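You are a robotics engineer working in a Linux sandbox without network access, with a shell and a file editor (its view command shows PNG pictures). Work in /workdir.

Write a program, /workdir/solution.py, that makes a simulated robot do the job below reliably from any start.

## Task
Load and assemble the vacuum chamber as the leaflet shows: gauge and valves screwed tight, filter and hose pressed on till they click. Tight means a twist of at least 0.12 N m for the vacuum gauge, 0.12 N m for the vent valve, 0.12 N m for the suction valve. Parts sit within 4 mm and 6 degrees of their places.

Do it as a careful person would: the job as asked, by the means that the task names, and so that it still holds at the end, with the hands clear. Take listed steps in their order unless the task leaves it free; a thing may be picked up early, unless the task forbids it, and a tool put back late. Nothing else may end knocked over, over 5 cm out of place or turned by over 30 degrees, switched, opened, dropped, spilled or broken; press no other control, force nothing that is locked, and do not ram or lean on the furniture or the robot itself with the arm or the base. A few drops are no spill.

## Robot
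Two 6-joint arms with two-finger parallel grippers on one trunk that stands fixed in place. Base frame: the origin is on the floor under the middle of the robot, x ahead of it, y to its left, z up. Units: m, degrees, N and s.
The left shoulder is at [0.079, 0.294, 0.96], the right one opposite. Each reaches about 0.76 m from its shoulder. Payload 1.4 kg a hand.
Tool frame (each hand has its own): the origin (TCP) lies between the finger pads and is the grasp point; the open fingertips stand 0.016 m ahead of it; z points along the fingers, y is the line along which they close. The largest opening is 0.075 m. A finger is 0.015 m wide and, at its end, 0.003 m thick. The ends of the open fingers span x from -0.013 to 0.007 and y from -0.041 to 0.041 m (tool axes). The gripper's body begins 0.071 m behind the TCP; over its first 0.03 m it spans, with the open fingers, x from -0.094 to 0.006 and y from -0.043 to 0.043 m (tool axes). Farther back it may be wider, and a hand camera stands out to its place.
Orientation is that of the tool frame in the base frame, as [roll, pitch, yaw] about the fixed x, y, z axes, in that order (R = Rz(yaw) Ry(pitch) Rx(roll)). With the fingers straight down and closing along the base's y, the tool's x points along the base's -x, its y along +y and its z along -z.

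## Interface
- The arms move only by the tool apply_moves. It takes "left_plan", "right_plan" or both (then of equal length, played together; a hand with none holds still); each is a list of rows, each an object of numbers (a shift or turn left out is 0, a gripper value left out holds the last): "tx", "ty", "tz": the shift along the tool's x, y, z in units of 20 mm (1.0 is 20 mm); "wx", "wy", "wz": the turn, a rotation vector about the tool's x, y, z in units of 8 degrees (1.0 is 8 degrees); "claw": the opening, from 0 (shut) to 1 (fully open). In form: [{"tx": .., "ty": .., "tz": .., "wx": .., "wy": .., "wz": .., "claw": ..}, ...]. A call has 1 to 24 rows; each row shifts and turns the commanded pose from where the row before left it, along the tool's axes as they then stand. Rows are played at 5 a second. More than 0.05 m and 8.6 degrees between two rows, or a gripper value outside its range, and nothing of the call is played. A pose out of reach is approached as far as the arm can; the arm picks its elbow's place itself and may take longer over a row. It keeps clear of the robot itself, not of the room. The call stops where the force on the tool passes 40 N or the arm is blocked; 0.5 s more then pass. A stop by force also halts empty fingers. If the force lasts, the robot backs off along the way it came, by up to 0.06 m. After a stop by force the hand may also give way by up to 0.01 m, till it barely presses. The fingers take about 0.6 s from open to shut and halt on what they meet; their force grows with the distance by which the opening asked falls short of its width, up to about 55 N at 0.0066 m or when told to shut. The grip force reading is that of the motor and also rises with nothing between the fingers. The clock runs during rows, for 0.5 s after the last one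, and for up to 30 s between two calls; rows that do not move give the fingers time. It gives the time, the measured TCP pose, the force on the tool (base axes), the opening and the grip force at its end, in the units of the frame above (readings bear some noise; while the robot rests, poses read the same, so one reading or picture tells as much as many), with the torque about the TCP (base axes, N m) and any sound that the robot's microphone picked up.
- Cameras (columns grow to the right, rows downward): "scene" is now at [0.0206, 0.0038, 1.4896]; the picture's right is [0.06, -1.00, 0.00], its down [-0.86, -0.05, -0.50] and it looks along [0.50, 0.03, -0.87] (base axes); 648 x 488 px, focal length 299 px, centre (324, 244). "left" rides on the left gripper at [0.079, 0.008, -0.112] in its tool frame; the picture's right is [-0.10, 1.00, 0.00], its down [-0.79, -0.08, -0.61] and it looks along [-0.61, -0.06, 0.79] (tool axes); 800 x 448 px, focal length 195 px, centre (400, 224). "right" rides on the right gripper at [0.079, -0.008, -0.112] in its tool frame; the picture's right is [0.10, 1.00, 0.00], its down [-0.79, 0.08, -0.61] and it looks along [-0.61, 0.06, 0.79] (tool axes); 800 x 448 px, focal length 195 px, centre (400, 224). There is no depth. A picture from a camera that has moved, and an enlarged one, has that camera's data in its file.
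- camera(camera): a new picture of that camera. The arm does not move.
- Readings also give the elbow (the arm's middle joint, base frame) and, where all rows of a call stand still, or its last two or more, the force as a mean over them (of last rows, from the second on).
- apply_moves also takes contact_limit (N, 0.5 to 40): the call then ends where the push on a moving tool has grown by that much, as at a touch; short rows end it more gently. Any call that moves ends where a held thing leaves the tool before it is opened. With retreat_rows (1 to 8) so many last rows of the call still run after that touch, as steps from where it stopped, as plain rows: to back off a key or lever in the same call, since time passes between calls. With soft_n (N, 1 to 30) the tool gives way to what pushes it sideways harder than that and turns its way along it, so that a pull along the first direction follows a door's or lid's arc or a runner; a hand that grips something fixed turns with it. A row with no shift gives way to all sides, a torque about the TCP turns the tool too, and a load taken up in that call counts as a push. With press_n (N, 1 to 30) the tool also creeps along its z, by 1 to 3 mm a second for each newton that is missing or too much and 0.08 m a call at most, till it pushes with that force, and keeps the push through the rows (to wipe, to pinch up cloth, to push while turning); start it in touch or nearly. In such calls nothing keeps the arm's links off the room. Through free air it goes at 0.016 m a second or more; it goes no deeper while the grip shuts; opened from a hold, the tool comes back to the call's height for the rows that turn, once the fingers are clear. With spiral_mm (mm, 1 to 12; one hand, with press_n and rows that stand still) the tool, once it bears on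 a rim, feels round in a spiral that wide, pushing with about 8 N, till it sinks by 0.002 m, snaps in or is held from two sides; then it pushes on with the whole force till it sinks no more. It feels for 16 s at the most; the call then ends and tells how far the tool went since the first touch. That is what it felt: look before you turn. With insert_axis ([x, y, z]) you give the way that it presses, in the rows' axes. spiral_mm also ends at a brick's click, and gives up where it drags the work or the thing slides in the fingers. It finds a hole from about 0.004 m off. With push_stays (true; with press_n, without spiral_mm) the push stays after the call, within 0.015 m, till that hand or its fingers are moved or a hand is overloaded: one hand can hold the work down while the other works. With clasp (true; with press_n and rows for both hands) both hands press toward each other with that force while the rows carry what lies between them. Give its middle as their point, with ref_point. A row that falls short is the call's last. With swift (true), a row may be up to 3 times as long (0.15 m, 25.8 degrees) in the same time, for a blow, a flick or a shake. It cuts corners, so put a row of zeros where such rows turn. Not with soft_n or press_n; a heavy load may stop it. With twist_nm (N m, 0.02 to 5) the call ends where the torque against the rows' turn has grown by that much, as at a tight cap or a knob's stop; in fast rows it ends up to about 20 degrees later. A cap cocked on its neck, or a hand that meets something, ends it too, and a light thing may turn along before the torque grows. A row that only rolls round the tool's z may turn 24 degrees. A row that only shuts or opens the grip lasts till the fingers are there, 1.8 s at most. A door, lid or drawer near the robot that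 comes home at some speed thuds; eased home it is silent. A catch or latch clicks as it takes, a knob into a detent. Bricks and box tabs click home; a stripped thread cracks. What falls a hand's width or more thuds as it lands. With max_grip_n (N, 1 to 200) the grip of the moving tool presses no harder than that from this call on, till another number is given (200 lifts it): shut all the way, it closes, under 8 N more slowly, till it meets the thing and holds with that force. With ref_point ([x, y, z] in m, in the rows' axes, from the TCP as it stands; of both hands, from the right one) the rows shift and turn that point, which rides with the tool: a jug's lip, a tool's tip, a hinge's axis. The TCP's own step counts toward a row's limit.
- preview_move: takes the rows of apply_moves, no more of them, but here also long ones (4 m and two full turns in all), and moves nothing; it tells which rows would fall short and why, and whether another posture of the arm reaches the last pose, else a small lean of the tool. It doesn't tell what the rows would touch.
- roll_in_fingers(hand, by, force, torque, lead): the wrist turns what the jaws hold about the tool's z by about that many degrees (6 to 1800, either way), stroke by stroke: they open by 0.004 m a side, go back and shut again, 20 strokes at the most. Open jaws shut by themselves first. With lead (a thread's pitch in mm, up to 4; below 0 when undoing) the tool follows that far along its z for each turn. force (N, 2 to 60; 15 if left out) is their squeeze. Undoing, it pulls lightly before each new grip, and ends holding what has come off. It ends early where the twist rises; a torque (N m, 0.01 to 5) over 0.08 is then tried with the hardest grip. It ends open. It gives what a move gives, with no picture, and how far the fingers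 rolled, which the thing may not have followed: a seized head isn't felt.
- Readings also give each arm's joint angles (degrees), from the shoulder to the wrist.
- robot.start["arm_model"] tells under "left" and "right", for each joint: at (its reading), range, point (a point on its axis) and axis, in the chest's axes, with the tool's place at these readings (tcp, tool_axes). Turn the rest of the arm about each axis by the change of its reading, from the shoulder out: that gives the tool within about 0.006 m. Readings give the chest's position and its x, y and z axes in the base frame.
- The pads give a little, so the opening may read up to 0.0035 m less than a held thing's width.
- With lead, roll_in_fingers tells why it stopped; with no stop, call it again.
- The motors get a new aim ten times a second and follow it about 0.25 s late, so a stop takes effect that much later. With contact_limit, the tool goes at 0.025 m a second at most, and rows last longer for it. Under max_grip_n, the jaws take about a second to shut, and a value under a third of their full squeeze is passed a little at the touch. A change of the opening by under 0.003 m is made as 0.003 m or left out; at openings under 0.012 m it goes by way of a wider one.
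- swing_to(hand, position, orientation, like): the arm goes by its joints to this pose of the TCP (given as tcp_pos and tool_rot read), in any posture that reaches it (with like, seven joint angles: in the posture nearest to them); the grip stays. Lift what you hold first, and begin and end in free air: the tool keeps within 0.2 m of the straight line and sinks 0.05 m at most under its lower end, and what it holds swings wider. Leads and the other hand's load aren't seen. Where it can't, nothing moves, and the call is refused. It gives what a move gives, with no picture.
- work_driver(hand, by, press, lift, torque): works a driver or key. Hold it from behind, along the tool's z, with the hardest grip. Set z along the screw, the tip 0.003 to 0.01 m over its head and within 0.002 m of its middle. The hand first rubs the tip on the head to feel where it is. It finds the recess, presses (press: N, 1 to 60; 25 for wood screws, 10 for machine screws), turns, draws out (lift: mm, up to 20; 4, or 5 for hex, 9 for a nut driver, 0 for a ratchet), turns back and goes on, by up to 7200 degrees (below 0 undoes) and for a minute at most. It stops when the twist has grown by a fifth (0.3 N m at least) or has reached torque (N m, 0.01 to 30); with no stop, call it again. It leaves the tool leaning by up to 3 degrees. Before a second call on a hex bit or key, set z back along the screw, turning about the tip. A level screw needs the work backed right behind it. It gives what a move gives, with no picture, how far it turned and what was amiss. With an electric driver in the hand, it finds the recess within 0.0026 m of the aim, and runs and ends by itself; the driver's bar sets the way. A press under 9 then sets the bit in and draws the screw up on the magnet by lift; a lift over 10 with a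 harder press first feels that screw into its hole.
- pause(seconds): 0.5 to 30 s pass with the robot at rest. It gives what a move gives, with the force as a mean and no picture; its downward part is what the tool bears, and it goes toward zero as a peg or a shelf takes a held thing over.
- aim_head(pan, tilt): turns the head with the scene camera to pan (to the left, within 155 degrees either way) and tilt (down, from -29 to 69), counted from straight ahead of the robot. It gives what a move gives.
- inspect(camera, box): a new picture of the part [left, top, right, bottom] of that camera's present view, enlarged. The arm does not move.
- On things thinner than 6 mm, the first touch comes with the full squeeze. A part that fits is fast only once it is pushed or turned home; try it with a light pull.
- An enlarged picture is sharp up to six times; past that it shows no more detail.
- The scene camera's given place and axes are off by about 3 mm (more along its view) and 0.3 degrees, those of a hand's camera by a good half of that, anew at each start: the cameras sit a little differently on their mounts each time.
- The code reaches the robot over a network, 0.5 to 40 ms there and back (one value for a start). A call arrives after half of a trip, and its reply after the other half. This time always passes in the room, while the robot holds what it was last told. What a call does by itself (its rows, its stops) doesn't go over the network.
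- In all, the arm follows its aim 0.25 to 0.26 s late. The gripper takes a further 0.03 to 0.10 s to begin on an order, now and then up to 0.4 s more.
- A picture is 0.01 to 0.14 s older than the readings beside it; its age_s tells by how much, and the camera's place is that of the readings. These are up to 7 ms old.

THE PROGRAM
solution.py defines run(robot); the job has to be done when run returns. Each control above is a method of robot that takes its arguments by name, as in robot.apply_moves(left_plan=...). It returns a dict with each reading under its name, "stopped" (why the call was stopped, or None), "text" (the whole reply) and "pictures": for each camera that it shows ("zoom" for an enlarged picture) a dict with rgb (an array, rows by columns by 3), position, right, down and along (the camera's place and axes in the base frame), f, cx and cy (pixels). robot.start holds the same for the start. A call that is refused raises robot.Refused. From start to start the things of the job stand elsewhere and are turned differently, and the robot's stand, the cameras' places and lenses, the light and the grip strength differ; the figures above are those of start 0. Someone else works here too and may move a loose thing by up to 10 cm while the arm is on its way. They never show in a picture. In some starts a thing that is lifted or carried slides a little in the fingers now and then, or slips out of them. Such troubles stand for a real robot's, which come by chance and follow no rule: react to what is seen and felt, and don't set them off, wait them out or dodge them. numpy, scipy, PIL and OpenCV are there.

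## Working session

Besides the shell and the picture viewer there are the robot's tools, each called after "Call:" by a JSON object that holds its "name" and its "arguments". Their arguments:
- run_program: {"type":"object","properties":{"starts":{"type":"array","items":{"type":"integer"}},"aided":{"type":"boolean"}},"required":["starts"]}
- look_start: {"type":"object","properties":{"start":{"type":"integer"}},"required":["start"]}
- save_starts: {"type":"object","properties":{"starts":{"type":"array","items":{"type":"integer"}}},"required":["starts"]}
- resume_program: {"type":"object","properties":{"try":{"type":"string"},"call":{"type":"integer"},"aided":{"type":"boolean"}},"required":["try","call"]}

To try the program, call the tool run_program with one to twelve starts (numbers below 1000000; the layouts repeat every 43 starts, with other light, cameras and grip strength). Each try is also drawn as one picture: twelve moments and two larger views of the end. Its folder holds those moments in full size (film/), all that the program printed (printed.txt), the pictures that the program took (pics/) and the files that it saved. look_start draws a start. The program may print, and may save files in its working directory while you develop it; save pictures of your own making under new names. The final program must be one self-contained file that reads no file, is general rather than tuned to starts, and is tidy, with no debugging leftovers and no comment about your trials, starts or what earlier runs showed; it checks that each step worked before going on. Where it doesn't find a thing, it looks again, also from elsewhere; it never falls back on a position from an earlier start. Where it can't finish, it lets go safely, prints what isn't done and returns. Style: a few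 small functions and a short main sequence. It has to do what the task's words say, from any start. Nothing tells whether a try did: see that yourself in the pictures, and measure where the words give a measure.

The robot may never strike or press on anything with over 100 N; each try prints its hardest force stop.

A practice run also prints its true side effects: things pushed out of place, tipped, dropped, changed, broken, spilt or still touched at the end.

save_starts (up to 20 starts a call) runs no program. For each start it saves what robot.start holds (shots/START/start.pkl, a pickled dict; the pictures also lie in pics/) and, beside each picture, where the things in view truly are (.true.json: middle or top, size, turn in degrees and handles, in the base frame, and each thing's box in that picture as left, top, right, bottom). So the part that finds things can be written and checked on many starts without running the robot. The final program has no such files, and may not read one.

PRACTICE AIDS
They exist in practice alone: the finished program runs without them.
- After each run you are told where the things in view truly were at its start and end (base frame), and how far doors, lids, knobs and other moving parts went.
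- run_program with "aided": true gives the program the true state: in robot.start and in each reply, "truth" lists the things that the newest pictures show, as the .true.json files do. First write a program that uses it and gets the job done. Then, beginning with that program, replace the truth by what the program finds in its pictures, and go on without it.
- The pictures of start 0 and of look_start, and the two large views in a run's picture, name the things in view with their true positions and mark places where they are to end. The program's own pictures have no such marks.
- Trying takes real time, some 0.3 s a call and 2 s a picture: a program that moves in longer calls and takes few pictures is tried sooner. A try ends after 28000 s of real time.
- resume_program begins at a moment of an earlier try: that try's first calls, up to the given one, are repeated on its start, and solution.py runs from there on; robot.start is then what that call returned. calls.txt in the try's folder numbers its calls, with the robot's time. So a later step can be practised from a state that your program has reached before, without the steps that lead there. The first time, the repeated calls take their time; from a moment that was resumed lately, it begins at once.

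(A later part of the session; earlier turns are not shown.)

```bash
cd /workdir && ls && wc -l src/*.py hooks.py && ls runs | tail -12
```

```text
build.py
c1.py
c2.py
c3.py
c4.py
case.py
cl.py
core.py
d1.py
d2.py
d3.py
d4.py
d5.py
drift.py
ed.py
hooks.py
kp.py
lag.py
lg.sh
m1.py
mock.py
mont.py
off.py
old
p1.py
p2.py
p3.py
p4.py
p5.py
p6.py
p7.py
par.sh
pics
q1.py
r1.py
r2.py
r3.py
r4.py
refine.py
rows.py
runs
scans.py
shots
solution.py
src
start0
v
x1.py
x2.py
x3.py
x4.py
x5.py
x6.py
xr.py
   190 src/a_base.py
   190 src/c_shapes.py
   172 src/d_fit.py
    55 src/dev.py
    84 src/e_parts.py
   161 src/f_arm.py
   276 src/g_plan.py
   324 src/h_find.py
   236 src/i_job.py
   225 src/j_steps.py
    74 src/k_main.py
   144 hooks.py
  2131 total
032_start25
032_start4
032_start8
033_start23
034_start13
034_start14
034_start20
034_start21
034_start25
034_start3
034_start5
034_start7
```

```bash
cd /workdir && cat src/a_base.py src/c_shapes.py
```

```text
"""Loads and assembles the vacuum chamber as its leaflet shows."""
import math
import re
from contextlib import suppress
from copy import copy
from functools import lru_cache
from itertools import accumulate, product, takewhile

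import cv2
import numpy as np
from scipy import ndimage
from scipy.optimize import least_squares
from scipy.spatial import ConvexHull, Delaunay, KDTree
from scipy.spatial.transform import Rotation

UP = np.array([0.0, 0.0, 1.0])
SIDE = {'left': 1.0, 'right': -1.0}


class Trouble(Exception):
    """A step did not work."""


class OutOfReach(Trouble):
    """No hand can take a part as it lies."""


# ---------------------------------------------------------------- geometry

def unit(v):
    v = np.asarray(v, float)
    return v / (np.linalg.norm(v, axis=-1, keepdims=True) + 1e-12)


def length(v):
    return math.hypot(*v)


def flat(v):
    return np.array([v[0], v[1], 0.0])


def heading(degrees):
    return np.array([np.cos(np.radians(degrees)), np.sin(np.radians(degrees)), 0.0])


def bearing(v):
    return float(np.degrees(np.arctan2(v[1], v[0])))


def wrap(degrees, period=360.0):
    return (degrees + period / 2) % period - period / 2


def angle(a, b):
    return float(np.degrees(np.arccos(np.clip(unit(a) @ unit(b), -1, 1))))


def rot(vector):
    return cv2.Rodrigues(np.array(vector, float))[0]


def turn(axis, degrees):
    return rot(np.multiply(axis, np.radians(degrees) / math.hypot(*axis)))


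def rotvec(R):
    return Rotation.from_matrix(R).as_rotvec()


def align(a, b):
    """The shortest turn that takes direction a to direction b."""
    axis = np.cross(unit(a), unit(b))
    return turn(axis if length(axis) > 1e-9 else np.cross(a, [0.6, 0.8, 0.1]), angle(a, b))


def frame(R=None, p=(0, 0, 0)):
    T = np.eye(4)
    T[:3, :3] = np.eye(3) if R is None else R
    T[:3, 3] = p
    return T


def inv(T):
    return frame(T[:3, :3].T, -T[:3, :3].T @ T[:3, 3])


def carry(T, points):
    return np.asarray(points) @ T[:3, :3].T + T[:3, 3]


def shifted(T, by):
    return frame(T[:3, :3], T[:3, 3] + by)


def spun(T, degrees):
    """The pose T turned about its own z."""
    return T @ frame(turn(UP, degrees))


def yawed(T, degrees):
    """The pose T turned about the vertical through it."""
    return frame(turn(UP, degrees) @ T[:3, :3], T[:3, 3])


def at(x, y, z=0.0):
    return frame(p=np.array([x, y, z]) / 1000)


def blend(A, B, t):
    return frame(A[:3, :3] @ rot(t * rotvec(A[:3, :3].T @ B[:3, :3])), A[:3, 3] + t * (B[:3, 3] - A[:3, 3]))


def gap(A, B):
    """Distance (m) and angle (degrees) between two poses."""
    return length(A[:3, 3] - B[:3, 3]), np.degrees(length(rotvec(A[:3, :3].T @ B[:3, :3])))


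def between(poses, metres, degrees):
    """These poses, with so many put in that no step is longer than given."""
    filled = poses[:1]
    for a, b in zip(poses, poses[1:]):
        n = max(1, int(np.ceil((np.array(gap(a, b)) / (metres, degrees)).max())))
        filled += [blend(a, b, k / n) for k in range(1, n + 1)]
    return filled


def tool_down(p, yaw=0.0, pitch=0.0):
    """Fingers down; at yaw 0 the hand camera is toward the robot, and pitch lowers it."""
    return frame(turn(UP, yaw) @ turn([0, 1, 0], 180 - pitch), p)


# ---------------------------------------------------------------- kinematics

JOINT_AXES = np.array([[0, 0, 1], [0, 1, 0], [0, 1, 0], [0, 1, 0], [-1, 0, 0], [0, 0, -1]], float)
JOINT_POINTS = np.array([[0, 0, -0.0409], [0.02, 0, 0], [0.02, 0, 0.264], [0.265, 0, 0.324],
                         [0.265, 0, 0.25], [0.265, 0, 0.2147]])
JOINT_ZERO = np.array([0, 0, 90, 90, 90, 0.0])
JOINT_RANGE = np.array([[-148, 148], [-88, 118], [24, 175], [-88, 88], [2, 178], [-118, 118.0]])
TWISTS = np.array([np.r_[np.c_[np.cross(np.eye(3), axis), np.cross(point, axis)], np.zeros((1, 4))] for axis, point in zip(JOINT_AXES, JOINT_POINTS)])
TOOL_AT_ZERO = tool_down([0.221, 0, 0.0837])
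WRIST_IN_TOOL = np.array([-0.044, 0.0, -0.1663])


def shoulder(hand):
    return np.array([0.06, 0.3 * SIDE[hand], 0.96])


def mirrored(hand, q):
    """Joint angles as the right arm counts them."""
    return np.array([-q[0], q[1], q[2], q[3], 180 - q[4], -q[5]]) if hand == 'left' else np.array(q, float)


def chain(hand, q):
    """Tool pose, joint points and joint axes at the angles q (counted as for the right arm)."""
    angles = np.radians(q - JOINT_ZERO)[:, None, None]
    steps = np.eye(4) + np.sin(angles) * TWISTS + (1 - np.cos(angles)) * (TWISTS @ TWISTS)
    links = np.array(list(accumulate(steps, np.matmul, initial=frame(p=shoulder(hand)))))[1:]
    points, axes = (np.einsum('kij,kj->ki', links[:, :3, :3], x) for x in (JOINT_POINTS, JOINT_AXES))
    return links[-1] @ TOOL_AT_ZERO, points + links[:, :3, 3], axes


def leverage(hand, q, point=(0, 0, 0)):
    """The torque on each joint of a newton of weight at this point of the tool."""
    T, points, axes = chain(hand, q)
    levers = carry(T, point) - points
    return levers[:, 0] * axes[:, 1] - levers[:, 1] * axes[:, 0]


def solve_arm(hand, T):
    """Joint angles for a tool pose, or None if it is too far."""
    wrist = carry(T, WRIST_IN_TOOL) - shoulder(hand)
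    swing = bearing(wrist)
    R = turn(UP, -swing) @ T[:3, :3]
    z = R[:, 2]
    pitch = np.arctan2(-z[0], -z[2])
    side = -np.degrees(np.arcsin(np.clip(z[1], -1, 1)))
    rest = (turn([0, 1, 0], np.degrees(pitch)) @ turn([-1, 0, 0], side)).T @ R @ turn([0, 1, 0], 180)
    x, h = np.hypot(*wrist[:2]) - 0.02 + 0.074 * np.sin(pitch), wrist[2] + 0.074 * np.cos(pitch)
    upper, fore, reach = 0.264, np.hypot(0.245, 0.06), np.hypot(x, h)
    if not abs(upper - fore) + 0.01 < reach < upper + fore - 0.002:
        return None
    lift = np.degrees(np.arctan2(x, h) - np.arccos((upper ** 2 + reach ** 2 - fore ** 2) / (2 * upper * reach)))
    elbow = np.degrees(np.arccos((reach ** 2 - upper ** 2 - fore ** 2) / (2 * upper * fore)) + np.arctan2(0.06, 0.245))
    return np.array([swing, lift, elbow, np.degrees(pitch) - lift - elbow + 180, 90 + side, -bearing(rest[:, 0])])


def joint_room(q):
    """Degrees that the tightest joint has left; the wrist bends less far when the elbow is stretched."""
    return -99.0 if q is None else float(min(np.minimum(q - JOINT_RANGE[:, 0], JOINT_RANGE[:, 1] - q).min(), 77 + q[2] / 8 - q[3]))
# ---------------------------------------------------------------- shapes

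# Log brightness, red against green and yellow against blue, each compared with the grey bench: mean and spread.
COLOURS = {
    'grey': ((0, 0, 0), None),
    'black': ((-0.65, 0, -0.03), (0.3, 0.08, 0.11)),
    'white': ((0.75, 0, 0), (0.27, 0.08, 0.1)),
    'brass': ((-0.2, 0.3, 0.85), (0.7, 0.14, 0.27)),
    'tan': ((0.14, 0.25, 0.47), (0.35, 0.07, 0.13)),
    'wood': ((0.45, 0.1, 0.27), (0.3, 0.1, 0.12)),
    'red': ((0, 1.0, 0.55), (0.6, 0.33, 0.22)),
    'blue': ((0, -0.37, -0.85), (0.6, 0.2, 0.35)),
    'green': ((0, -0.75, 0.18), (0.6, 0.28, 0.18)),
    'purple': ((-0.1, 0.35, -0.55), (0.7, 0.18, 0.24)),
}


def ring_points(radius, z, n, phase=0.0):
    a = np.radians(phase) + np.arange(n) * 2 * np.pi / n
    return np.c_[radius * np.cos(a), radius * np.sin(a), np.full(n, z)]


def planes(corners):
    return np.unique(ConvexHull(corners).equations.round(7), axis=0).astype(np.float32)


def segment(a, b, spacing):
    n = max(1, int(length(b - a) / spacing))
    return np.c_[a + np.outer((np.arange(n) + 0.5) / n, b - a), np.tile(unit(b - a), (n, 1))]


class Solid:
    """A convex piece of one colour, with its corners in metres."""
    place = np.eye(4)

    def __init__(self, colour, corners):
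        self.colour, self.corners = colour, np.array(corners, float)
        self.planes, self.bore = planes(self.corners), None

    def moved(self, T):
        solid = copy(self)
        solid.corners, solid.place = carry(T, self.corners), T @ self.place
        solid.planes, solid.bore = [None if faces is None else np.float32(faces @ inv(T)) for faces in (self.planes, self.bore)]
        return solid

    def edges(self, eye, spacing):
        """Points on the edges and the edges' directions."""
        on = np.abs(self.corners @ self.planes[:, :3].T + self.planes[:, 3]) < 1e-5
        pairs = zip(*np.nonzero(np.triu(on.astype(int) @ on.T >= 2, 1)))
        return [segment(self.corners[i], self.corners[j], spacing) for i, j in pairs]

    def distance(self, points):
        outside = (self.planes[:, :3] @ points.T + self.planes[:, 3:]).max(0)
        return outside if self.bore is None else np.maximum(outside, -(self.bore[:, :3] @ points.T + self.bore[:, 3:]).max(0))

    def skin(self, spacing):
        """Points all over the surface."""
        points = []
        for corners in self.corners[ConvexHull(self.corners).simplices]:
            n = int(np.ptp(corners, axis=0).max() / spacing) + 1
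            points.append(np.array([(i, j, n - i - j) for i in range(n + 1) for j in range(n + 1 - i)]) @ corners / n)
        points = np.vstack([self.corners, *points])
        first = np.unique((points / spacing).round(), axis=0, return_index=True)[1]
        return points[np.union1d(first, np.arange(len(self.corners)))]


class Round(Solid):
    """A cylinder, cone or tube along z. Heights, radii and bores are in millimetres, each one number or one for each end."""

    def __init__(self, colour, z, radius, bore=None, place=np.eye(4)):
        self.place, n = place, 48 if np.max(radius) > 50 else 20
        self.ends, *inner = [np.c_[z, np.broadcast_to(r, 2)] / 1000 for r in (radius, bore) if r is not None]
        self.rings = np.vstack([self.ends, *inner])
        hull = lambda ends: carry(place, np.vstack([ring_points(r * (1 + 3.3 / n ** 2), h, n) for h, r in ends]))
        super().__init__(colour, hull(self.ends))
        if inner:
            self.bore = planes(hull(inner[0]))
            self.bore = self.bore[np.abs(self.bore[:, :3] @ place[:3, 2]) < 0.99]

    def edges(self, eye, spacing):
        found = []
        for z, r in self.rings:
            n = max(12, int(2 * np.pi * r / spacing))
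            found.append(np.c_[ring_points(r, z, n), ring_points(1, 0, n, 90)])
        (z0, r0), (z1, r1) = self.ends
        eye = carry(inv(self.place), eye)
        cosine = (r0 + (r1 - r0) * (eye[2] - z0) / (z1 - z0)) / (np.hypot(*eye[:2]) + 1e-9)
        for side in (-1, 1) if abs(cosine) < 1 else ():
            out = heading(bearing(eye) + side * np.degrees(np.arccos(cosine)))
            found.append(segment(out * r0 + UP * z0, out * r1 + UP * z1, spacing))
        return [np.c_[carry(self.place, e[:, :3]), e[:, 3:] @ self.place[:3, :3].T] for e in found]


def box(colour, x, y, z):
    return Solid(colour, np.array(list(product(x, y, z))) / 1000)


def hexagon(colour, z0, z1, flats, phase=0.0):
    return Solid(colour, np.vstack([ring_points(flats / 3 ** 0.5, z, 6, phase) for z in (z0, z1)]) / 1000)


def span(faces, eye, rays, shrink):
    """Where rays enter and leave a convex piece, and through which faces."""
    toward = rays @ faces[:, :3].T
    t = -(faces[:, :3] @ eye + faces[:, 3] + np.float32(shrink)) / np.where(toward == 0, np.float32(1e-12), toward)
    enter, leave = np.where(toward < 0, t, -9), np.where(toward >= 0, t, 9)
    return enter.max(1), leave.min(1), enter.argmax(1), leave.argmin(1)


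def spread(tilt=0.0, yaw=0.0, sideways=0.0, height=0.0):
    """Uncertainty of a pose, from degrees and millimetres."""
    return np.r_[np.radians([tilt, tilt, yaw]), np.array([sideways, sideways, height]) / 1000]


class Body:
    """Something with a pose: a thing made of solids, or a camera."""

    def __init__(self, T, solids=()):
        self.T, self.pivot = T, np.zeros(3)
        if solids:
            self.shape(solids)

    def shape(self, solids):
        self.solids, self.corners = solids, np.vstack([s.corners for s in solids])
        self.pivot = (self.corners.min(0) + self.corners.max(0)) / 2
        self.radius = np.linalg.norm(self.corners - self.pivot, axis=1).max()

    @property
    def p(self):
        return self.T[:3, 3]

    @property
    def axis(self):
        return self.T[:3, 2]

    @property
    def middle(self):
        return carry(self.T, self.pivot)

    @property
    def hull(self):
        return carry(self.T, self.corners)

    def nudge(self, twist):
        R, middle = rot(twist[:3]), self.middle
        self.T = frame(R, middle + twist[3:] - R @ middle) @ self.T

    def distance(self, points):
        local = carry(inv(self.T), points)
        return np.min([solid.distance(local) for solid in self.solids], axis=0)

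    def hit(self, eye, rays, shrink=0.0):
        """Distance, colour and surface normal of what each ray from the eye meets first."""
        eye, rays = np.float32(carry(inv(self.T), eye)), np.float32(rays @ self.T[:3, :3])
        depth, colour, normal = np.full(len(rays), 9.0), np.zeros((len(rays), 3)), np.zeros((len(rays), 3))
        if not (np.linalg.norm(np.cross(rays, self.pivot - eye), axis=1) < self.radius + 0.002).any():
            return depth, colour, normal
        for solid in self.solids:
            t, out, face, _ = span(solid.planes, eye, rays, shrink)
            facing = solid.planes[face, :3]
            if solid.bore is not None:
                a, b, _, face = span(solid.bore, eye, rays, -shrink)
                hollow = (a < t) & (t < b)
                t, facing = np.where(hollow, b, t), np.where(hollow[:, None], -solid.bore[face, :3], facing)
            first = (t > 0) & (t < out) & (t < depth)
            depth[first], colour[first], normal[first] = t[first], COLOURS[solid.colour][0], facing[first]
        return depth, colour, normal


class Cloud:
    """Points that stand for a thin, bent thing."""
    middle, radius = np.zeros(3), np.inf

    def __init__(self, points):
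        self.points = np.reshape(points, (-1, 3))
        self.tree = KDTree(self.points)

    def spaced(self, middle, nearest, farthest):
        """Some of the points, 15 mm apart, that are so far from middle; the nearest first."""
        chosen = []
        for point in sorted(self.points, key=lambda point: length(point - middle)):
            if nearest < length(point - middle) < farthest and all(length(point - other) > 0.015 for other in chosen):
                chosen.append(self.points[self.tree.query_ball_point(point, 0.007)].mean(0))
        return chosen

    def distance(self, points):
        distances = points[:, 2] - self.points[:, 2].max(initial=0)
        low = distances < 0.06
        distances[low] = self.tree.query(points[low], distance_upper_bound=0.1)[0]
        return distances
```

```bash
cd /workdir && cat src/d_fit.py src/e_parts.py
```

```text
# ---------------------------------------------------------------- pictures, and fitting shapes to them

class Picture:
    def __init__(self, rgb, f, centre, camera):
        self.rgb, self.f, self.centre, self.camera = rgb, f, centre, camera
        self.size, self.half = np.array(rgb.shape[1::-1]), None
        self.maps = cv2.transform(np.float32(rgb), np.array([[1 / 3, 1 / 3, 1 / 3], [1, -1, 0], [0.5, 0.5, -1]]))
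        cv2.GaussianBlur(self.maps, (0, 0), 0.7, dst=self.maps)
        level = self.maps[..., :1] + np.float32(4 + 0.1 * np.median(rgb[::8, ::8, 1]))
        self.maps /= level
        np.log(level, out=self.maps[..., :1])
        self.cast = np.median(self.maps[::8, ::8], (0, 1)) * np.float32([0, 1, 1])

    @classmethod
    def of(cls, data):
        axes = Rotation.from_matrix(np.c_[data['right'], data['down'], data['along']]).as_matrix()
        return cls(data['rgb'], data['f'], np.array([data['cx'], data['cy']]) - 0.5, Body(frame(axes, data['position'])))

    def scale(self, point):
        """Pixels for each metre at this point."""
        return self.f / max(carry(inv(self.camera.T), point)[2], 0.02)

    def reduced(self, point, scale):
        """This picture, halved till it has no more than that scale at the point."""
        if self.scale(point) <= scale or self.size.min() < 60:
            return self
        if self.half is None:
            w, h = self.size // 2
            small = cv2.resize(np.float32(self.rgb[:2 * h, :2 * w]), (w, h), interpolation=cv2.INTER_AREA)
            self.half = Picture(small, self.f / 2, (self.centre - 0.5) / 2, self.camera)
        self.half.camera = self.camera
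        return self.half.reduced(point, scale)

    def project(self, points):
        local = carry(inv(self.camera.T), points)
        return self.centre + self.f * local[..., :2] / np.maximum(local[..., 2:], 1e-3)

    def rays(self, pixels):
        pixels = np.asarray(pixels, float)
        return unit(np.concatenate([(pixels - self.centre) / self.f, np.ones_like(pixels[..., :1])], -1) @ self.camera.T[:3, :3].T)

    def on_level(self, pixels, z):
        rays = self.rays(pixels)
        return self.camera.p + rays * (z - self.camera.p[2]) / np.minimum(rays[..., 2:], -1e-3)

    def inside(self, pixels, border=3):
        return ((pixels > border) & (pixels < self.size - 1 - border)).all(-1)

    def sample(self, pixels):
        return cv2.remap(self.maps, np.float32(pixels), None, cv2.INTER_LINEAR, borderMode=cv2.BORDER_REPLICATE)

    def box_around(self, points):
        """The part of this picture, a sixth of it at least, that shows these points."""
        pixels = np.clip(self.project(points), 0, self.size)
        half = self.size * np.clip((np.ptp(pixels, axis=0) / self.size).max() * 1.25, 1 / 6, 1) / 2
        middle = np.clip((pixels.min(0) + pixels.max(0)) / 2, half, self.size - half)
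        return [int(round(x)) for x in (*(middle - half), *(middle + half))]


def crests(response):
    """How clear an edge each place of a response is (0 to 1), apart from its two ends."""
    mid = response[:, 1:-1]
    return mid ** 2 / (mid ** 2 + 0.12 ** 2) * (mid >= response[:, :-2]) * (mid > response[:, 2:])


class Outline:
    """The edges of a body that a picture should show, and the change of colour across each."""

    def __init__(self, picture, body, blockers=()):
        self.picture, self.body = picture, body
        eye, scale = picture.camera.p, picture.scale(body.middle)
        self.spacing = max(body.radius / 22, 2.5 / scale)
        self.local = np.vstack([e for solid in body.solids for e in solid.edges(carry(inv(body.T), eye), self.spacing)])
        self.keep(picture.inside(self.pixels()))
        for other, shrink in [(body, 0.0002 + body.radius / 400)] + [(b, -0.001) for b in blockers if b is not body]:
            sight = self.points() - eye
            self.keep(other.hit(eye, unit(sight), shrink)[0] > np.linalg.norm(sight, axis=1))
        aside = self.normals() * (0.0004 + body.radius / 300) * scale
        (near, behind, a), (far, ahead, b) = [body.hit(eye, picture.rays(self.pixels() + s * aside)) for s in (-1, 1)]
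        real = (np.abs(ahead - behind).sum(1) > 0) | ((a * b).sum(1) < 0.8) | (np.abs(near - far) > 0.006)
        self.keep(real)
        self.contrast = (ahead - behind)[real]
        self.weight = np.where(self.contrast.any(1) | (np.maximum(near, far)[real] > 8), 1.0, 0.5)

    def keep(self, mask):
        self.local = self.local[mask]

    def points(self):
        return carry(self.body.T, self.local[:, :3])

    def pixels(self):
        return self.picture.project(self.points())

    def normals(self):
        along = unit(self.picture.project(carry(self.body.T, self.local[:, :3] + 1e-4 * self.local[:, 3:])) - self.pixels())
        return along[:, ::-1] * [1, -1]

    def response(self, reach):
        """How much each place across each edge, up to reach pixels away, looks like that edge."""
        normals, steps = self.normals(), np.arange(-reach - 1, reach + 2)
        strip = self.pixels()[:, None] + normals[:, None] * steps[:, None]
        along = (normals[:, ::-1] * [1, -1])[:, None]
        colours = sum(self.picture.sample(strip + k * along) for k in (-1.5, 0, 1.5)) / 3
        change = colours[:, 2:] - colours[:, :-2]
        size = np.linalg.norm(change, axis=2)
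        wanted = np.maximum((change * unit(self.contrast)[:, None]).sum(2), 0)
        return np.where(self.contrast.any(1)[:, None], 0.2 * size + 0.8 * wanted, 0.7 * size)

    def offsets(self, reach):
        """Pixels from each edge point to the edge that is seen, and how clear that edge is."""
        response = self.response(reach + 1)
        mid, before, after = response[:, 1:-1], response[:, :-2], response[:, 2:]
        steps, clear = np.arange(-reach, reach + 1), crests(response)
        best = np.arange(len(mid)), (clear * mid ** 0.3 * np.exp(-(steps / reach) ** 2)).argmax(1)
        bend = np.minimum(before[best] + after[best] - 2 * mid[best], -1e-6)
        return steps[best[1]] + np.clip((before[best] - after[best]) / (2 * bend), -0.5, 0.5), clear[best]

    def slopes(self):
        """Pixels across the edge for each metre that its point moves."""
        camera = self.picture.camera
        local, normals = carry(inv(camera.T), self.points()), self.normals()
        slope = np.c_[normals, -(normals * local[:, :2]).sum(1) / local[:, 2]] * self.picture.f / local[:, 2:]
        return slope @ camera.T[:3, :3].T

    def agreement(self):
        """The share of the edges that is seen where it should be."""
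        if len(self.local) < 8:
            return 0.0
        offset, clear = self.offsets(3)
        return float((self.weight * clear * np.exp(-(offset / 1.8) ** 2)).sum() / self.weight.sum())


def agreement(picture, body, blockers=()):
    return Outline(picture.reduced(body.middle, 3500), body, blockers).agreement()


def best_shift(picture, bodies, blockers, likely, doubt):
    """The shift, within some doubt (m) of the likely one, that lays the bodies' outlines best on edges; and the share that is missed."""
    shifts = np.mgrid[-9:9.1:0.75, -9:9.1:0.75, -7.5:7.6:1.5].reshape(3, -1).T / 1000
    score, total = np.zeros(len(shifts)), 0
    for body in bodies:
        outline = Outline(picture.reduced(body.middle, 3000), body, blockers)
        if len(outline.local):
            steps = np.rint(np.float32(shifts + likely) @ np.float32(outline.slopes().T)).astype(np.int32)
            reach, weight = np.abs(steps).max(), outline.weight * outline.spacing / 0.005
            clear = ndimage.gaussian_filter1d(crests(outline.response(reach + 1)), 1.2) * 3
            score, total = score + clear[np.arange(len(clear)), steps + reach] @ weight, total + weight.sum()
    best = np.argmax(score / (total + 60) - (shifts ** 2).sum(1) / (8 * doubt) ** 2)
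    return likely + shifts[best], (total - score[best]) / (total + 30)


def fit(pictures, bodies, doubts, blockers=(), reaches=(5, 2.5, 1.2, 0.6)):
    """Moves the bodies and cameras named in doubts till the outlines lie on edges, sought within each reach (mm) in turn."""
    doubt = np.concatenate(list(doubts.values()))
    moved = np.zeros(len(doubt))
    for millimetres in reaches:
        outlines = [Outline(p.reduced(b.middle, 6500 / millimetres), b, [*blockers, *bodies]) for p in pictures for b in bodies]
        outlines = [o for o in outlines if len(o.local)]
        for _ in range(4):
            H, g = np.eye(len(doubt)), -moved
            for o in outlines:
                reach = max(2, round(millimetres / 1000 * o.picture.scale(o.body.middle)))
                (offset, clear), slope, points = o.offsets(reach), o.slopes(), o.points()
                J = np.hstack([np.c_[np.cross(points - b.middle, slope), slope] * ((b is o.body) - (b is o.picture.camera))
                               for b in doubts]) * doubt
                w = o.weight * clear / (1 + (2.5 * offset / reach) ** 2) ** 2 / (0.4 * reach) ** 2 * min(1, 60 / len(offset))
                H, g = H + J.T @ (J * w[:, None]), g + J.T @ (w * offset)
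            step = np.linalg.solve(H, g)
            moved += step
            for b, twist in zip(doubts, (step * doubt).reshape(-1, 6)):
                b.nudge(twist)
    return outlines
# ---------------------------------------------------------------- the parts (measures in millimetres, z up from the foot)

TABLE = 0.74
PORTS = {'black': (0, 56, 3.6), 'blue': (-48.5, -28, 5.3), 'red': (48.5, -28, 4.3)}
STUDS = {'gauge': 'black', 'suction valve': 'blue', 'coupler': 'blue', 'vent valve': 'red', 'filter': 'red'}
SIDEWAYS = frame(turn([0, 1, 0], 90))
LEVEL = range(-30, 41, 10)
ANY_PITCH = range(-180, 180, 10)
PROPPED = (25, 45, 135, 155)


class Part(Body):
    """A thing on the bench.

    marks: patches to find it by, each (colour, height, inner radius, outer radius, how far from its middle)
    holds: where to pinch it, each (distance from the axis, height, width)
    rests: the tilts at which it may lie; spins: the turns about its axis that can be told apart
    hover: the heights over its place to which it is brought, and at which it is lined up
    spare: a piece that the fingers must keep off; base: the part that it has been mounted on
    score, sharp: how well it fitted, and how well its edges agreed with, the picture in which it was last seen (0 to 1)
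    """

    def __init__(self, name, solids, marks, holds=(), squeeze=45, rests=(0,), spins=(0,), hover=(30, 8), spare=None):
        super().__init__(None, solids)
        self.name, self.marks, self.holds, self.squeeze, self.hover = name, marks, holds, squeeze, np.array(hover) / 1000
        self.rests, self.spins, self.spare, self.base, self.origin = rests, spins, spare, None, None
        self.score, self.sharp, self.turned, self.clicked = 0, 0, 0, False
        self.level, self.colours = rests == (0,), sorted({solid.colour for solid in solids} - {'grey'})
        self.skin = np.vstack([solid.skin(0.015) for solid in solids])

    def pinched(self, pose, width):
        """Whether fingers at this pose in the part's frame would shut on the piece that has to be spared."""
        return self.spare is not None and self.spare.distance(carry(pose, gripper(round(width))[1])).min() < 0.002

    def absorb(self, fitting):
        """Makes a fitting that is fast on this part a piece of it."""
        self.shape(self.solids + [solid.moved(inv(self.T) @ fitting.T) for solid in fitting.solids])
        fitting.T, fitting.base = None, self


def valve(name, colour, nut):
    solids = [hexagon('brass', 0, 10.6, nut), Round(colour, (10.6, 15.3), nut / 2 + 0.1), hexagon('brass', 15.3, 40.7, 21.1, 30),
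              Round('grey', (40.7, 51.2), 3.55), Round('grey', (51.2, 53.8), (3.55, 2.5)), box(colour, (11.4, 14.2), (-4.1, 4.1), (17.4, 38.7))]
    return Part(name, solids, [('brass', 12, 0, 11, 12)], [(0, z, 24) for z in (30, 22, 37, 8)], rests=(91, 0, 65, 115), spins=range(0, 360, 15))


def cup(name):
    solids = [Round('grey', (1.4, 6), 18.8), Round('grey', (6, 57), (18.3, 22), (17, 20.9)), Round('grey', (57, 57.8), 23.25, 20.9),
              Round('white', (57.8, 58), 23.25, 20.9), Round('purple', (40.3, 40.4), 19.7)]
    return Part(name, solids, [('purple', 40, 0, 17, 12)], [(0, 50, 43), (0, 56, 45), (0, 61, 46), (0, 65, 46)], squeeze=10, hover=(95, 18))


def kit():
    pot = [Round('grey', (5.5, 6), 80), Round('grey', (6, 83.8), 80, 76.9), Round('grey', (83.8, 85), (80, 78.5), 76.9)]
    carrier = [Round('green', (1.5, 3.8), 75.1), Round('green', (3.8, 65.8), 7.7), Round('green', (65.8, 68), (7.7, 6))]
    carrier += [Round('green', (3.8, 13), 22, 20.2, at(x, 0)) for x in (-42.1, 42.1)]
    gasket = [Round('red', (0, 10.5), 86.6, 82), Round('red', (10.5, 14), 86.6, 73.9), Round('red', (14, 15), 86.6, (73.9, 74.7))]
    lid = [Round('grey', (6, 17), (85.8, 85.3)), Round('black', (17, 39.5), 12), Round('black', (39.5, 41), (12, 10.8))]
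    for colour, (x, y, stud) in PORTS.items():
        lid += [Round(colour, (17, 20.7), 14.8, place=at(x, y)), Round('brass', (20.7, 27.8), stud, place=at(x, y))]
    gauge = [hexagon('brass', 0, 11, 20.1), hexagon('brass', 11, 19, 16.4), Round('brass', (19, 30.1), 6.7), Round('black', (30.1, 46.2), 23.95),
             Round('black', (46.2, 47.7), (23.95, 22.3)), Round('white', (47.7, 48), 22.25)]
    air_filter = [Round('black', (0, 12.7), 8.8, bore=3.8), Round('tan', (12.7, 29.1), 8.8), Round('tan', (29.1, 33.6), (8.8, 6.1))]
    barb = at(0, 0, 21.5) @ SIDEWAYS
    coupler = [Round('grey', (0, 13.1), 11, bore=4.4), Round('blue', (13.1, 29.3), 11), Round('blue', (29.3, 32.5), (11, 9)),
               Round('brass', (10, 17), 3.8, place=barb), Round('blue', (17, 26), 3.9, place=barb)]
    holder = [box('wood', (-135, 135), (-30, 30), (0, 15))]
    pump = [Round('blue', (-74, 18), 44, place=at(0, 0, 58) @ SIDEWAYS), box('grey', (18, 70), (-38, 38), (10, 100)),
            box('black', (-62, 74), (-45, 45), (0, 10)), box('black', (-55, 50), (-7, 7), (122, 137))]
    leaflet = [box('white', (-210, 210), (0, 4), (0, 297)).moved(frame(turn([1, 0, 0], -27)))]
    return [Part('carrier', carrier, [('green', 4, 0, 70, 15)], [(0, 57, 15.4)], squeeze=55, spins=range(0, 180, 6), hover=(105, 87)),
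            Part('gasket', gasket, [('red', 12, 73, 88, 12)], [(80, 10, 13)], squeeze=25, hover=(50, 16)),
            Part('pump', pump, [('blue', 70, 0, 38, 60)], spins=range(0, 360, 10)),
            Part('leaflet', leaflet, [('white', 80, 0, 80, 200)], spins=range(-130, -49, 4)), cup('first cup'), cup('second cup'),
            Part('lid', lid, [('blue', 20, 6, 15, 70), ('red', 20, 6, 15, 70)], [(0, 29, 25)], squeeze=55, spins=range(0, 360, 6), hover=(45, 12)),
            Part('pot', pot, [('edge', 85, 76, 82, 0)], spins=(-90,)),
            Part('holder', holder, [('wood', 15, 0, 28, 130)], spins=range(0, 180, 3)),
            Part('gauge', gauge, [('white', 48, 0, 20, 14), ('brass', 15, 0, 9, 26), ('black', 20, 0, 20, 20)], [(0, 38, 48)],
                 rests=(68, 0, 180, 153), spins=range(0, 60, 15)),
            valve('suction valve', 'blue', 20.3), valve('vent valve', 'red', 19.7),
            Part('filter', air_filter, [('tan', 9, 0, 9, 10), ('black', 9, 0, 7, 16)], [(0, z, 17.6) for z in (20, 15, 25, 7)], rests=(92, 0, 65, 115),
                 hover=(35, 18)),
            Part('coupler', coupler, [('blue', 12, 0, 10, 12)], [(0, z, 22) for z in (22, 10, 6.5, 4)], rests=(90, 0), spins=range(0, 360, 15),
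                 hover=(35, 18), spare=Round('blue', (10, 45), 4.5, place=barb))]
```

```bash
cd /workdir && cat src/f_arm.py
```

```text
# ---------------------------------------------------------------- the arms

FINGER = [[(6, 0, 16), (6, 3, 16), (-8, 0, 16), (-8, 3, 16), (6, 0, -40), (6, 17, -40), (-67, 0, -40), (-67, 17, -40)],
          [(6, 0, -40), (6, 17, -40), (-67, 0, -40), (-67, 17, -40), (-96, 0, -53), (-96, 22, -53),
           (6, 0, -64), (6, 24, -64), (-96, 0, -64), (-96, 24, -64)]]
FINGERTIP = np.array([(6, 0, 16), (-8, 0, 16)]) / 1000
PALM = [box('black', (-94, 6), (-45, 45), (-101, -60)), box('black', (-78, -10), (-34, 34), (-170, -101)),
        box('black', (58, 98), (-26, 26), (-140, -96)), box('black', (-10, 70), (-18, 18), (-155, -125))]
LINK_RADIUS = 0.045
SAG = np.array([0, 0, 2.0, 4.8, 5.3, 0])
FRICTION = np.array([0.2, 0.72, 0.5, 0.35, 0.35, 0.28])
WIGGLE = np.array([1, 1, -1, 1, 1, 1])
STIFFNESS = np.array([55, 50, 50, 11, 7, 7])
HOME = np.array([0, 30, 80, 70, 90, 0.0])
ERROR_SPREAD = np.r_[0.6, 0.6, 0.6, 4, 4, 4, [0.005] * 3, spread(0.25, 0.25, 1.5, 2)]


@lru_cache(None)
def gripper(opening):
    """Solids of the hand at this opening (mm), and points on them."""
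    fingers = [Solid('black', (np.array(piece) + [0, opening / 2, 0]) * [1, side, 1] / 1000) for side in (1, -1) for piece in FINGER]
    spacings = [0.006, 0.012, 0.006, 0.012] + [0.018] * len(PALM)
    return fingers + PALM, np.vstack([solid.skin(s) for solid, s in zip(fingers + PALM, spacings)])


def sag(hand, q):
    """Degrees by which the hand's weight bends each joint."""
    return SAG * leverage(hand, q, (-0.03, 0, -0.11))


class Arm:
    """One arm. Its poses are true ones: the readings, corrected by the errors that its camera has shown."""

    def __init__(self, robot, hand):
        self.robot, self.hand, self.load, self.held = robot, hand, None, None
        self.note(robot.start)
        self.aim, self.lag = self.read, np.zeros(6)
        self.wide = Picture.of(robot.start['pictures'][hand])
        self.mount = inv(self.read) @ self.wide.camera.T
        self.set_errors(np.zeros(15))

    def note(self, reply):
        get = lambda name: reply[f'{self.hand}_{name}']
        self.read = frame(Rotation.from_euler('xyz', get('tool_rot'), degrees=True).as_matrix(), get('tcp_pos'))
        self.q = mirrored(self.hand, np.delete(get('joint angles'), 2))
        self.width, self.reply = get('width'), reply
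        if self.load and re.search('heard:.*(snap|click)', reply['text']):
            self.load.clicked = True

    def set_errors(self, errors):
        """Offsets of the six joints, a shift of the whole arm, and a twist of the camera on its mount."""
        self.errors, self.offsets = errors, errors[:6]
        self.shift = errors[6:9] + (chain(self.hand, HOME)[0] - chain(self.hand, HOME + errors[:6])[0])[:3, 3]
        self.eye = self.mount @ frame(rot(errors[9:12]), errors[12:])

    def pose(self, q):
        return shifted(chain(self.hand, q + self.offsets + sag(self.hand, q))[0], self.shift)

    def posture(self, T):
        """The joint readings that put the tool truly at T, or None."""
        q = solve_arm(self.hand, shifted(T, -self.shift))
        return None if q is None else q - self.offsets - sag(self.hand, q)

    def corrected(self, q, read):
        return self.pose(q) @ inv(chain(self.hand, q)[0]) @ read

    @property
    def tool(self):
        return self.corrected(self.q, self.read)

    def bodies(self):
        """The hand and the links, as they block a camera's view."""
        joints = chain(self.hand, self.q)[1]
        links = [Body(frame(align(UP, b - a), a), [Round('white', (-40, 1000 * length(b - a) + 30), 1000 * LINK_RADIUS)])
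                 for a, b in zip(joints[1:4], joints[2:5])]
        return [Body(self.tool, gripper(round(self.width * 1000))[0]), *links]

    def look(self, points=None):
        """A picture of the hand's camera, enlarged on these points if any are given."""
        self.wide.camera.T = self.tool @ self.eye
        if points is None:
            picture = Picture.of(self.robot.camera(camera=self.hand)['pictures'][self.hand])
        else:
            picture = Picture.of(self.robot.inspect(camera=self.hand, box=self.wide.box_around(points))['pictures']['zoom'])
        picture.camera = Body(self.wide.camera.T)
        return picture

    def play(self, aims, opening=None, **options):
        """Takes the aim through these poses (as they are read); tells why it was stopped, if it was."""
        poses = between([self.aim, *aims], 0.045, 8.3)
        claw = {} if opening is None else {'claw': float(np.clip(opening / 0.075, 0, 1))}
        for k in range(0, len(poses) - 1, 24):
            part = poses[k:k + 25]
            moves = [inv(a) @ b for a, b in zip(part, part[1:])]
            values = [np.r_[m[:3, 3] / 0.02, np.degrees(rotvec(m[:3, :3])) / 8].round(5).tolist() for m in moves]
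            rows = [dict(zip(('tx', 'ty', 'tz', 'wx', 'wy', 'wz'), v), **claw) for v in values]
            self.note(self.robot.apply_moves(**{self.hand + '_plan': rows}, **options))
            stopped = self.reply['stopped'] or ('out of reach' if 'out of reach' in self.reply['text'] else None)
            if stopped:
                return self.recover(stopped)
            self.aim = part[-1]

    def recover(self, stopped):
        """Makes the pose at which the arm was stopped its aim."""
        position, orientation, joints = ([float(x) for x in self.reply[f'{self.hand}_{name}']] for name in ('tcp_pos', 'tool_rot', 'joint angles'))
        self.aim = self.read
        with suppress(self.robot.Refused):
            self.note(self.robot.swing_to(hand=self.hand, position=position, orientation=orientation, like=joints))
        if 'left the tool' in stopped and self.load and not self.load.clicked:
            lost, self.load = self.load, None
            raise Trouble(f'the {lost.name} has slipped out of the fingers')
        return stopped

    def aim_for(self, q, drive=0.0, press=0.0):
        """The aim that brings the joints to q against their friction, driven this way, and bears down with press (N)."""
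        give = np.degrees(press * leverage(self.hand, q) / STIFFNESS)
        return chain(self.hand, np.clip(q + self.lag + drive * FRICTION + give, *JOINT_RANGE.T))[0]

    def aims_along(self, poses, press=0.0):
        postures = [self.posture(T) for T in poses]
        if any(q is None for q in postures) or min(map(joint_room, postures)) < min(0, joint_room(postures[0])) - 2:
            raise Trouble(f'a pose is out of the {self.hand} arm\'s reach')
        steps = np.diff(postures, axis=0)
        return [self.aim_for(q, np.tanh(20 * step / (np.abs(step).max() + 1e-6)), press) for q, step in zip(postures[1:], steps)]

    def line(self, goal, step=0.015, press=0.0, **options):
        """Goes straight to the true pose goal."""
        return self.play(self.aims_along(between([self.tool, goal], step, 7), press), **options)

    def raised(self, T, height):
        """The pose T raised by that height, or by as much of it as the arm can."""
        return next((top for top in (shifted(T, share * height * UP) for share in (1, 0.8, 0.6, 0.4, 0.2)) if joint_room(self.posture(top)) > 1), T)

    def rise(self, height):
        return self.line(self.raised(self.tool, height), 0.01)

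    def nudge_to(self, goal):
        """Makes good a small miss."""
        for _ in range(3):
            if gap(self.tool, goal)[0] > 0.0015:
                self.line(goal, 0.002)
                self.lag += 0.5 * (self.posture(goal) - self.posture(self.tool))

    def creep(self, goal, tolerance=0.001, point=(0, 0, 0)):
        """Comes down onto the goal again and again, learning the joints' lag, till this point of the tool is in its place."""
        top = self.raised(goal, 0.015)
        for k in range(6):
            down = self.aims_along(between([top, goal], 0.003, 7))
            wiggle = [self.aim_for(self.posture(top), size * (-1) ** n * WIGGLE) for n, size in enumerate(np.linspace(3, 0.6, 8))]
            if self.play([self.aim_for(self.posture(top)), *wiggle, *down]):
                raise Trouble(f'the {self.hand} hand was stopped')
            miss = carry(self.tool, point) - carry(goal, point)
            if length(miss * [1, 1, 0.4]) < tolerance * (1 + 0.15 * k):
                return
            self.lag += (self.posture(goal) - self.posture(self.tool)) * (0.6 if k else 1)

    def relax(self):
        self.play([self.aim_for(self.q)])

    def grip(self, opening, squeeze=200):
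        self.play([self.aim] * 2, opening, max_grip_n=squeeze)
```

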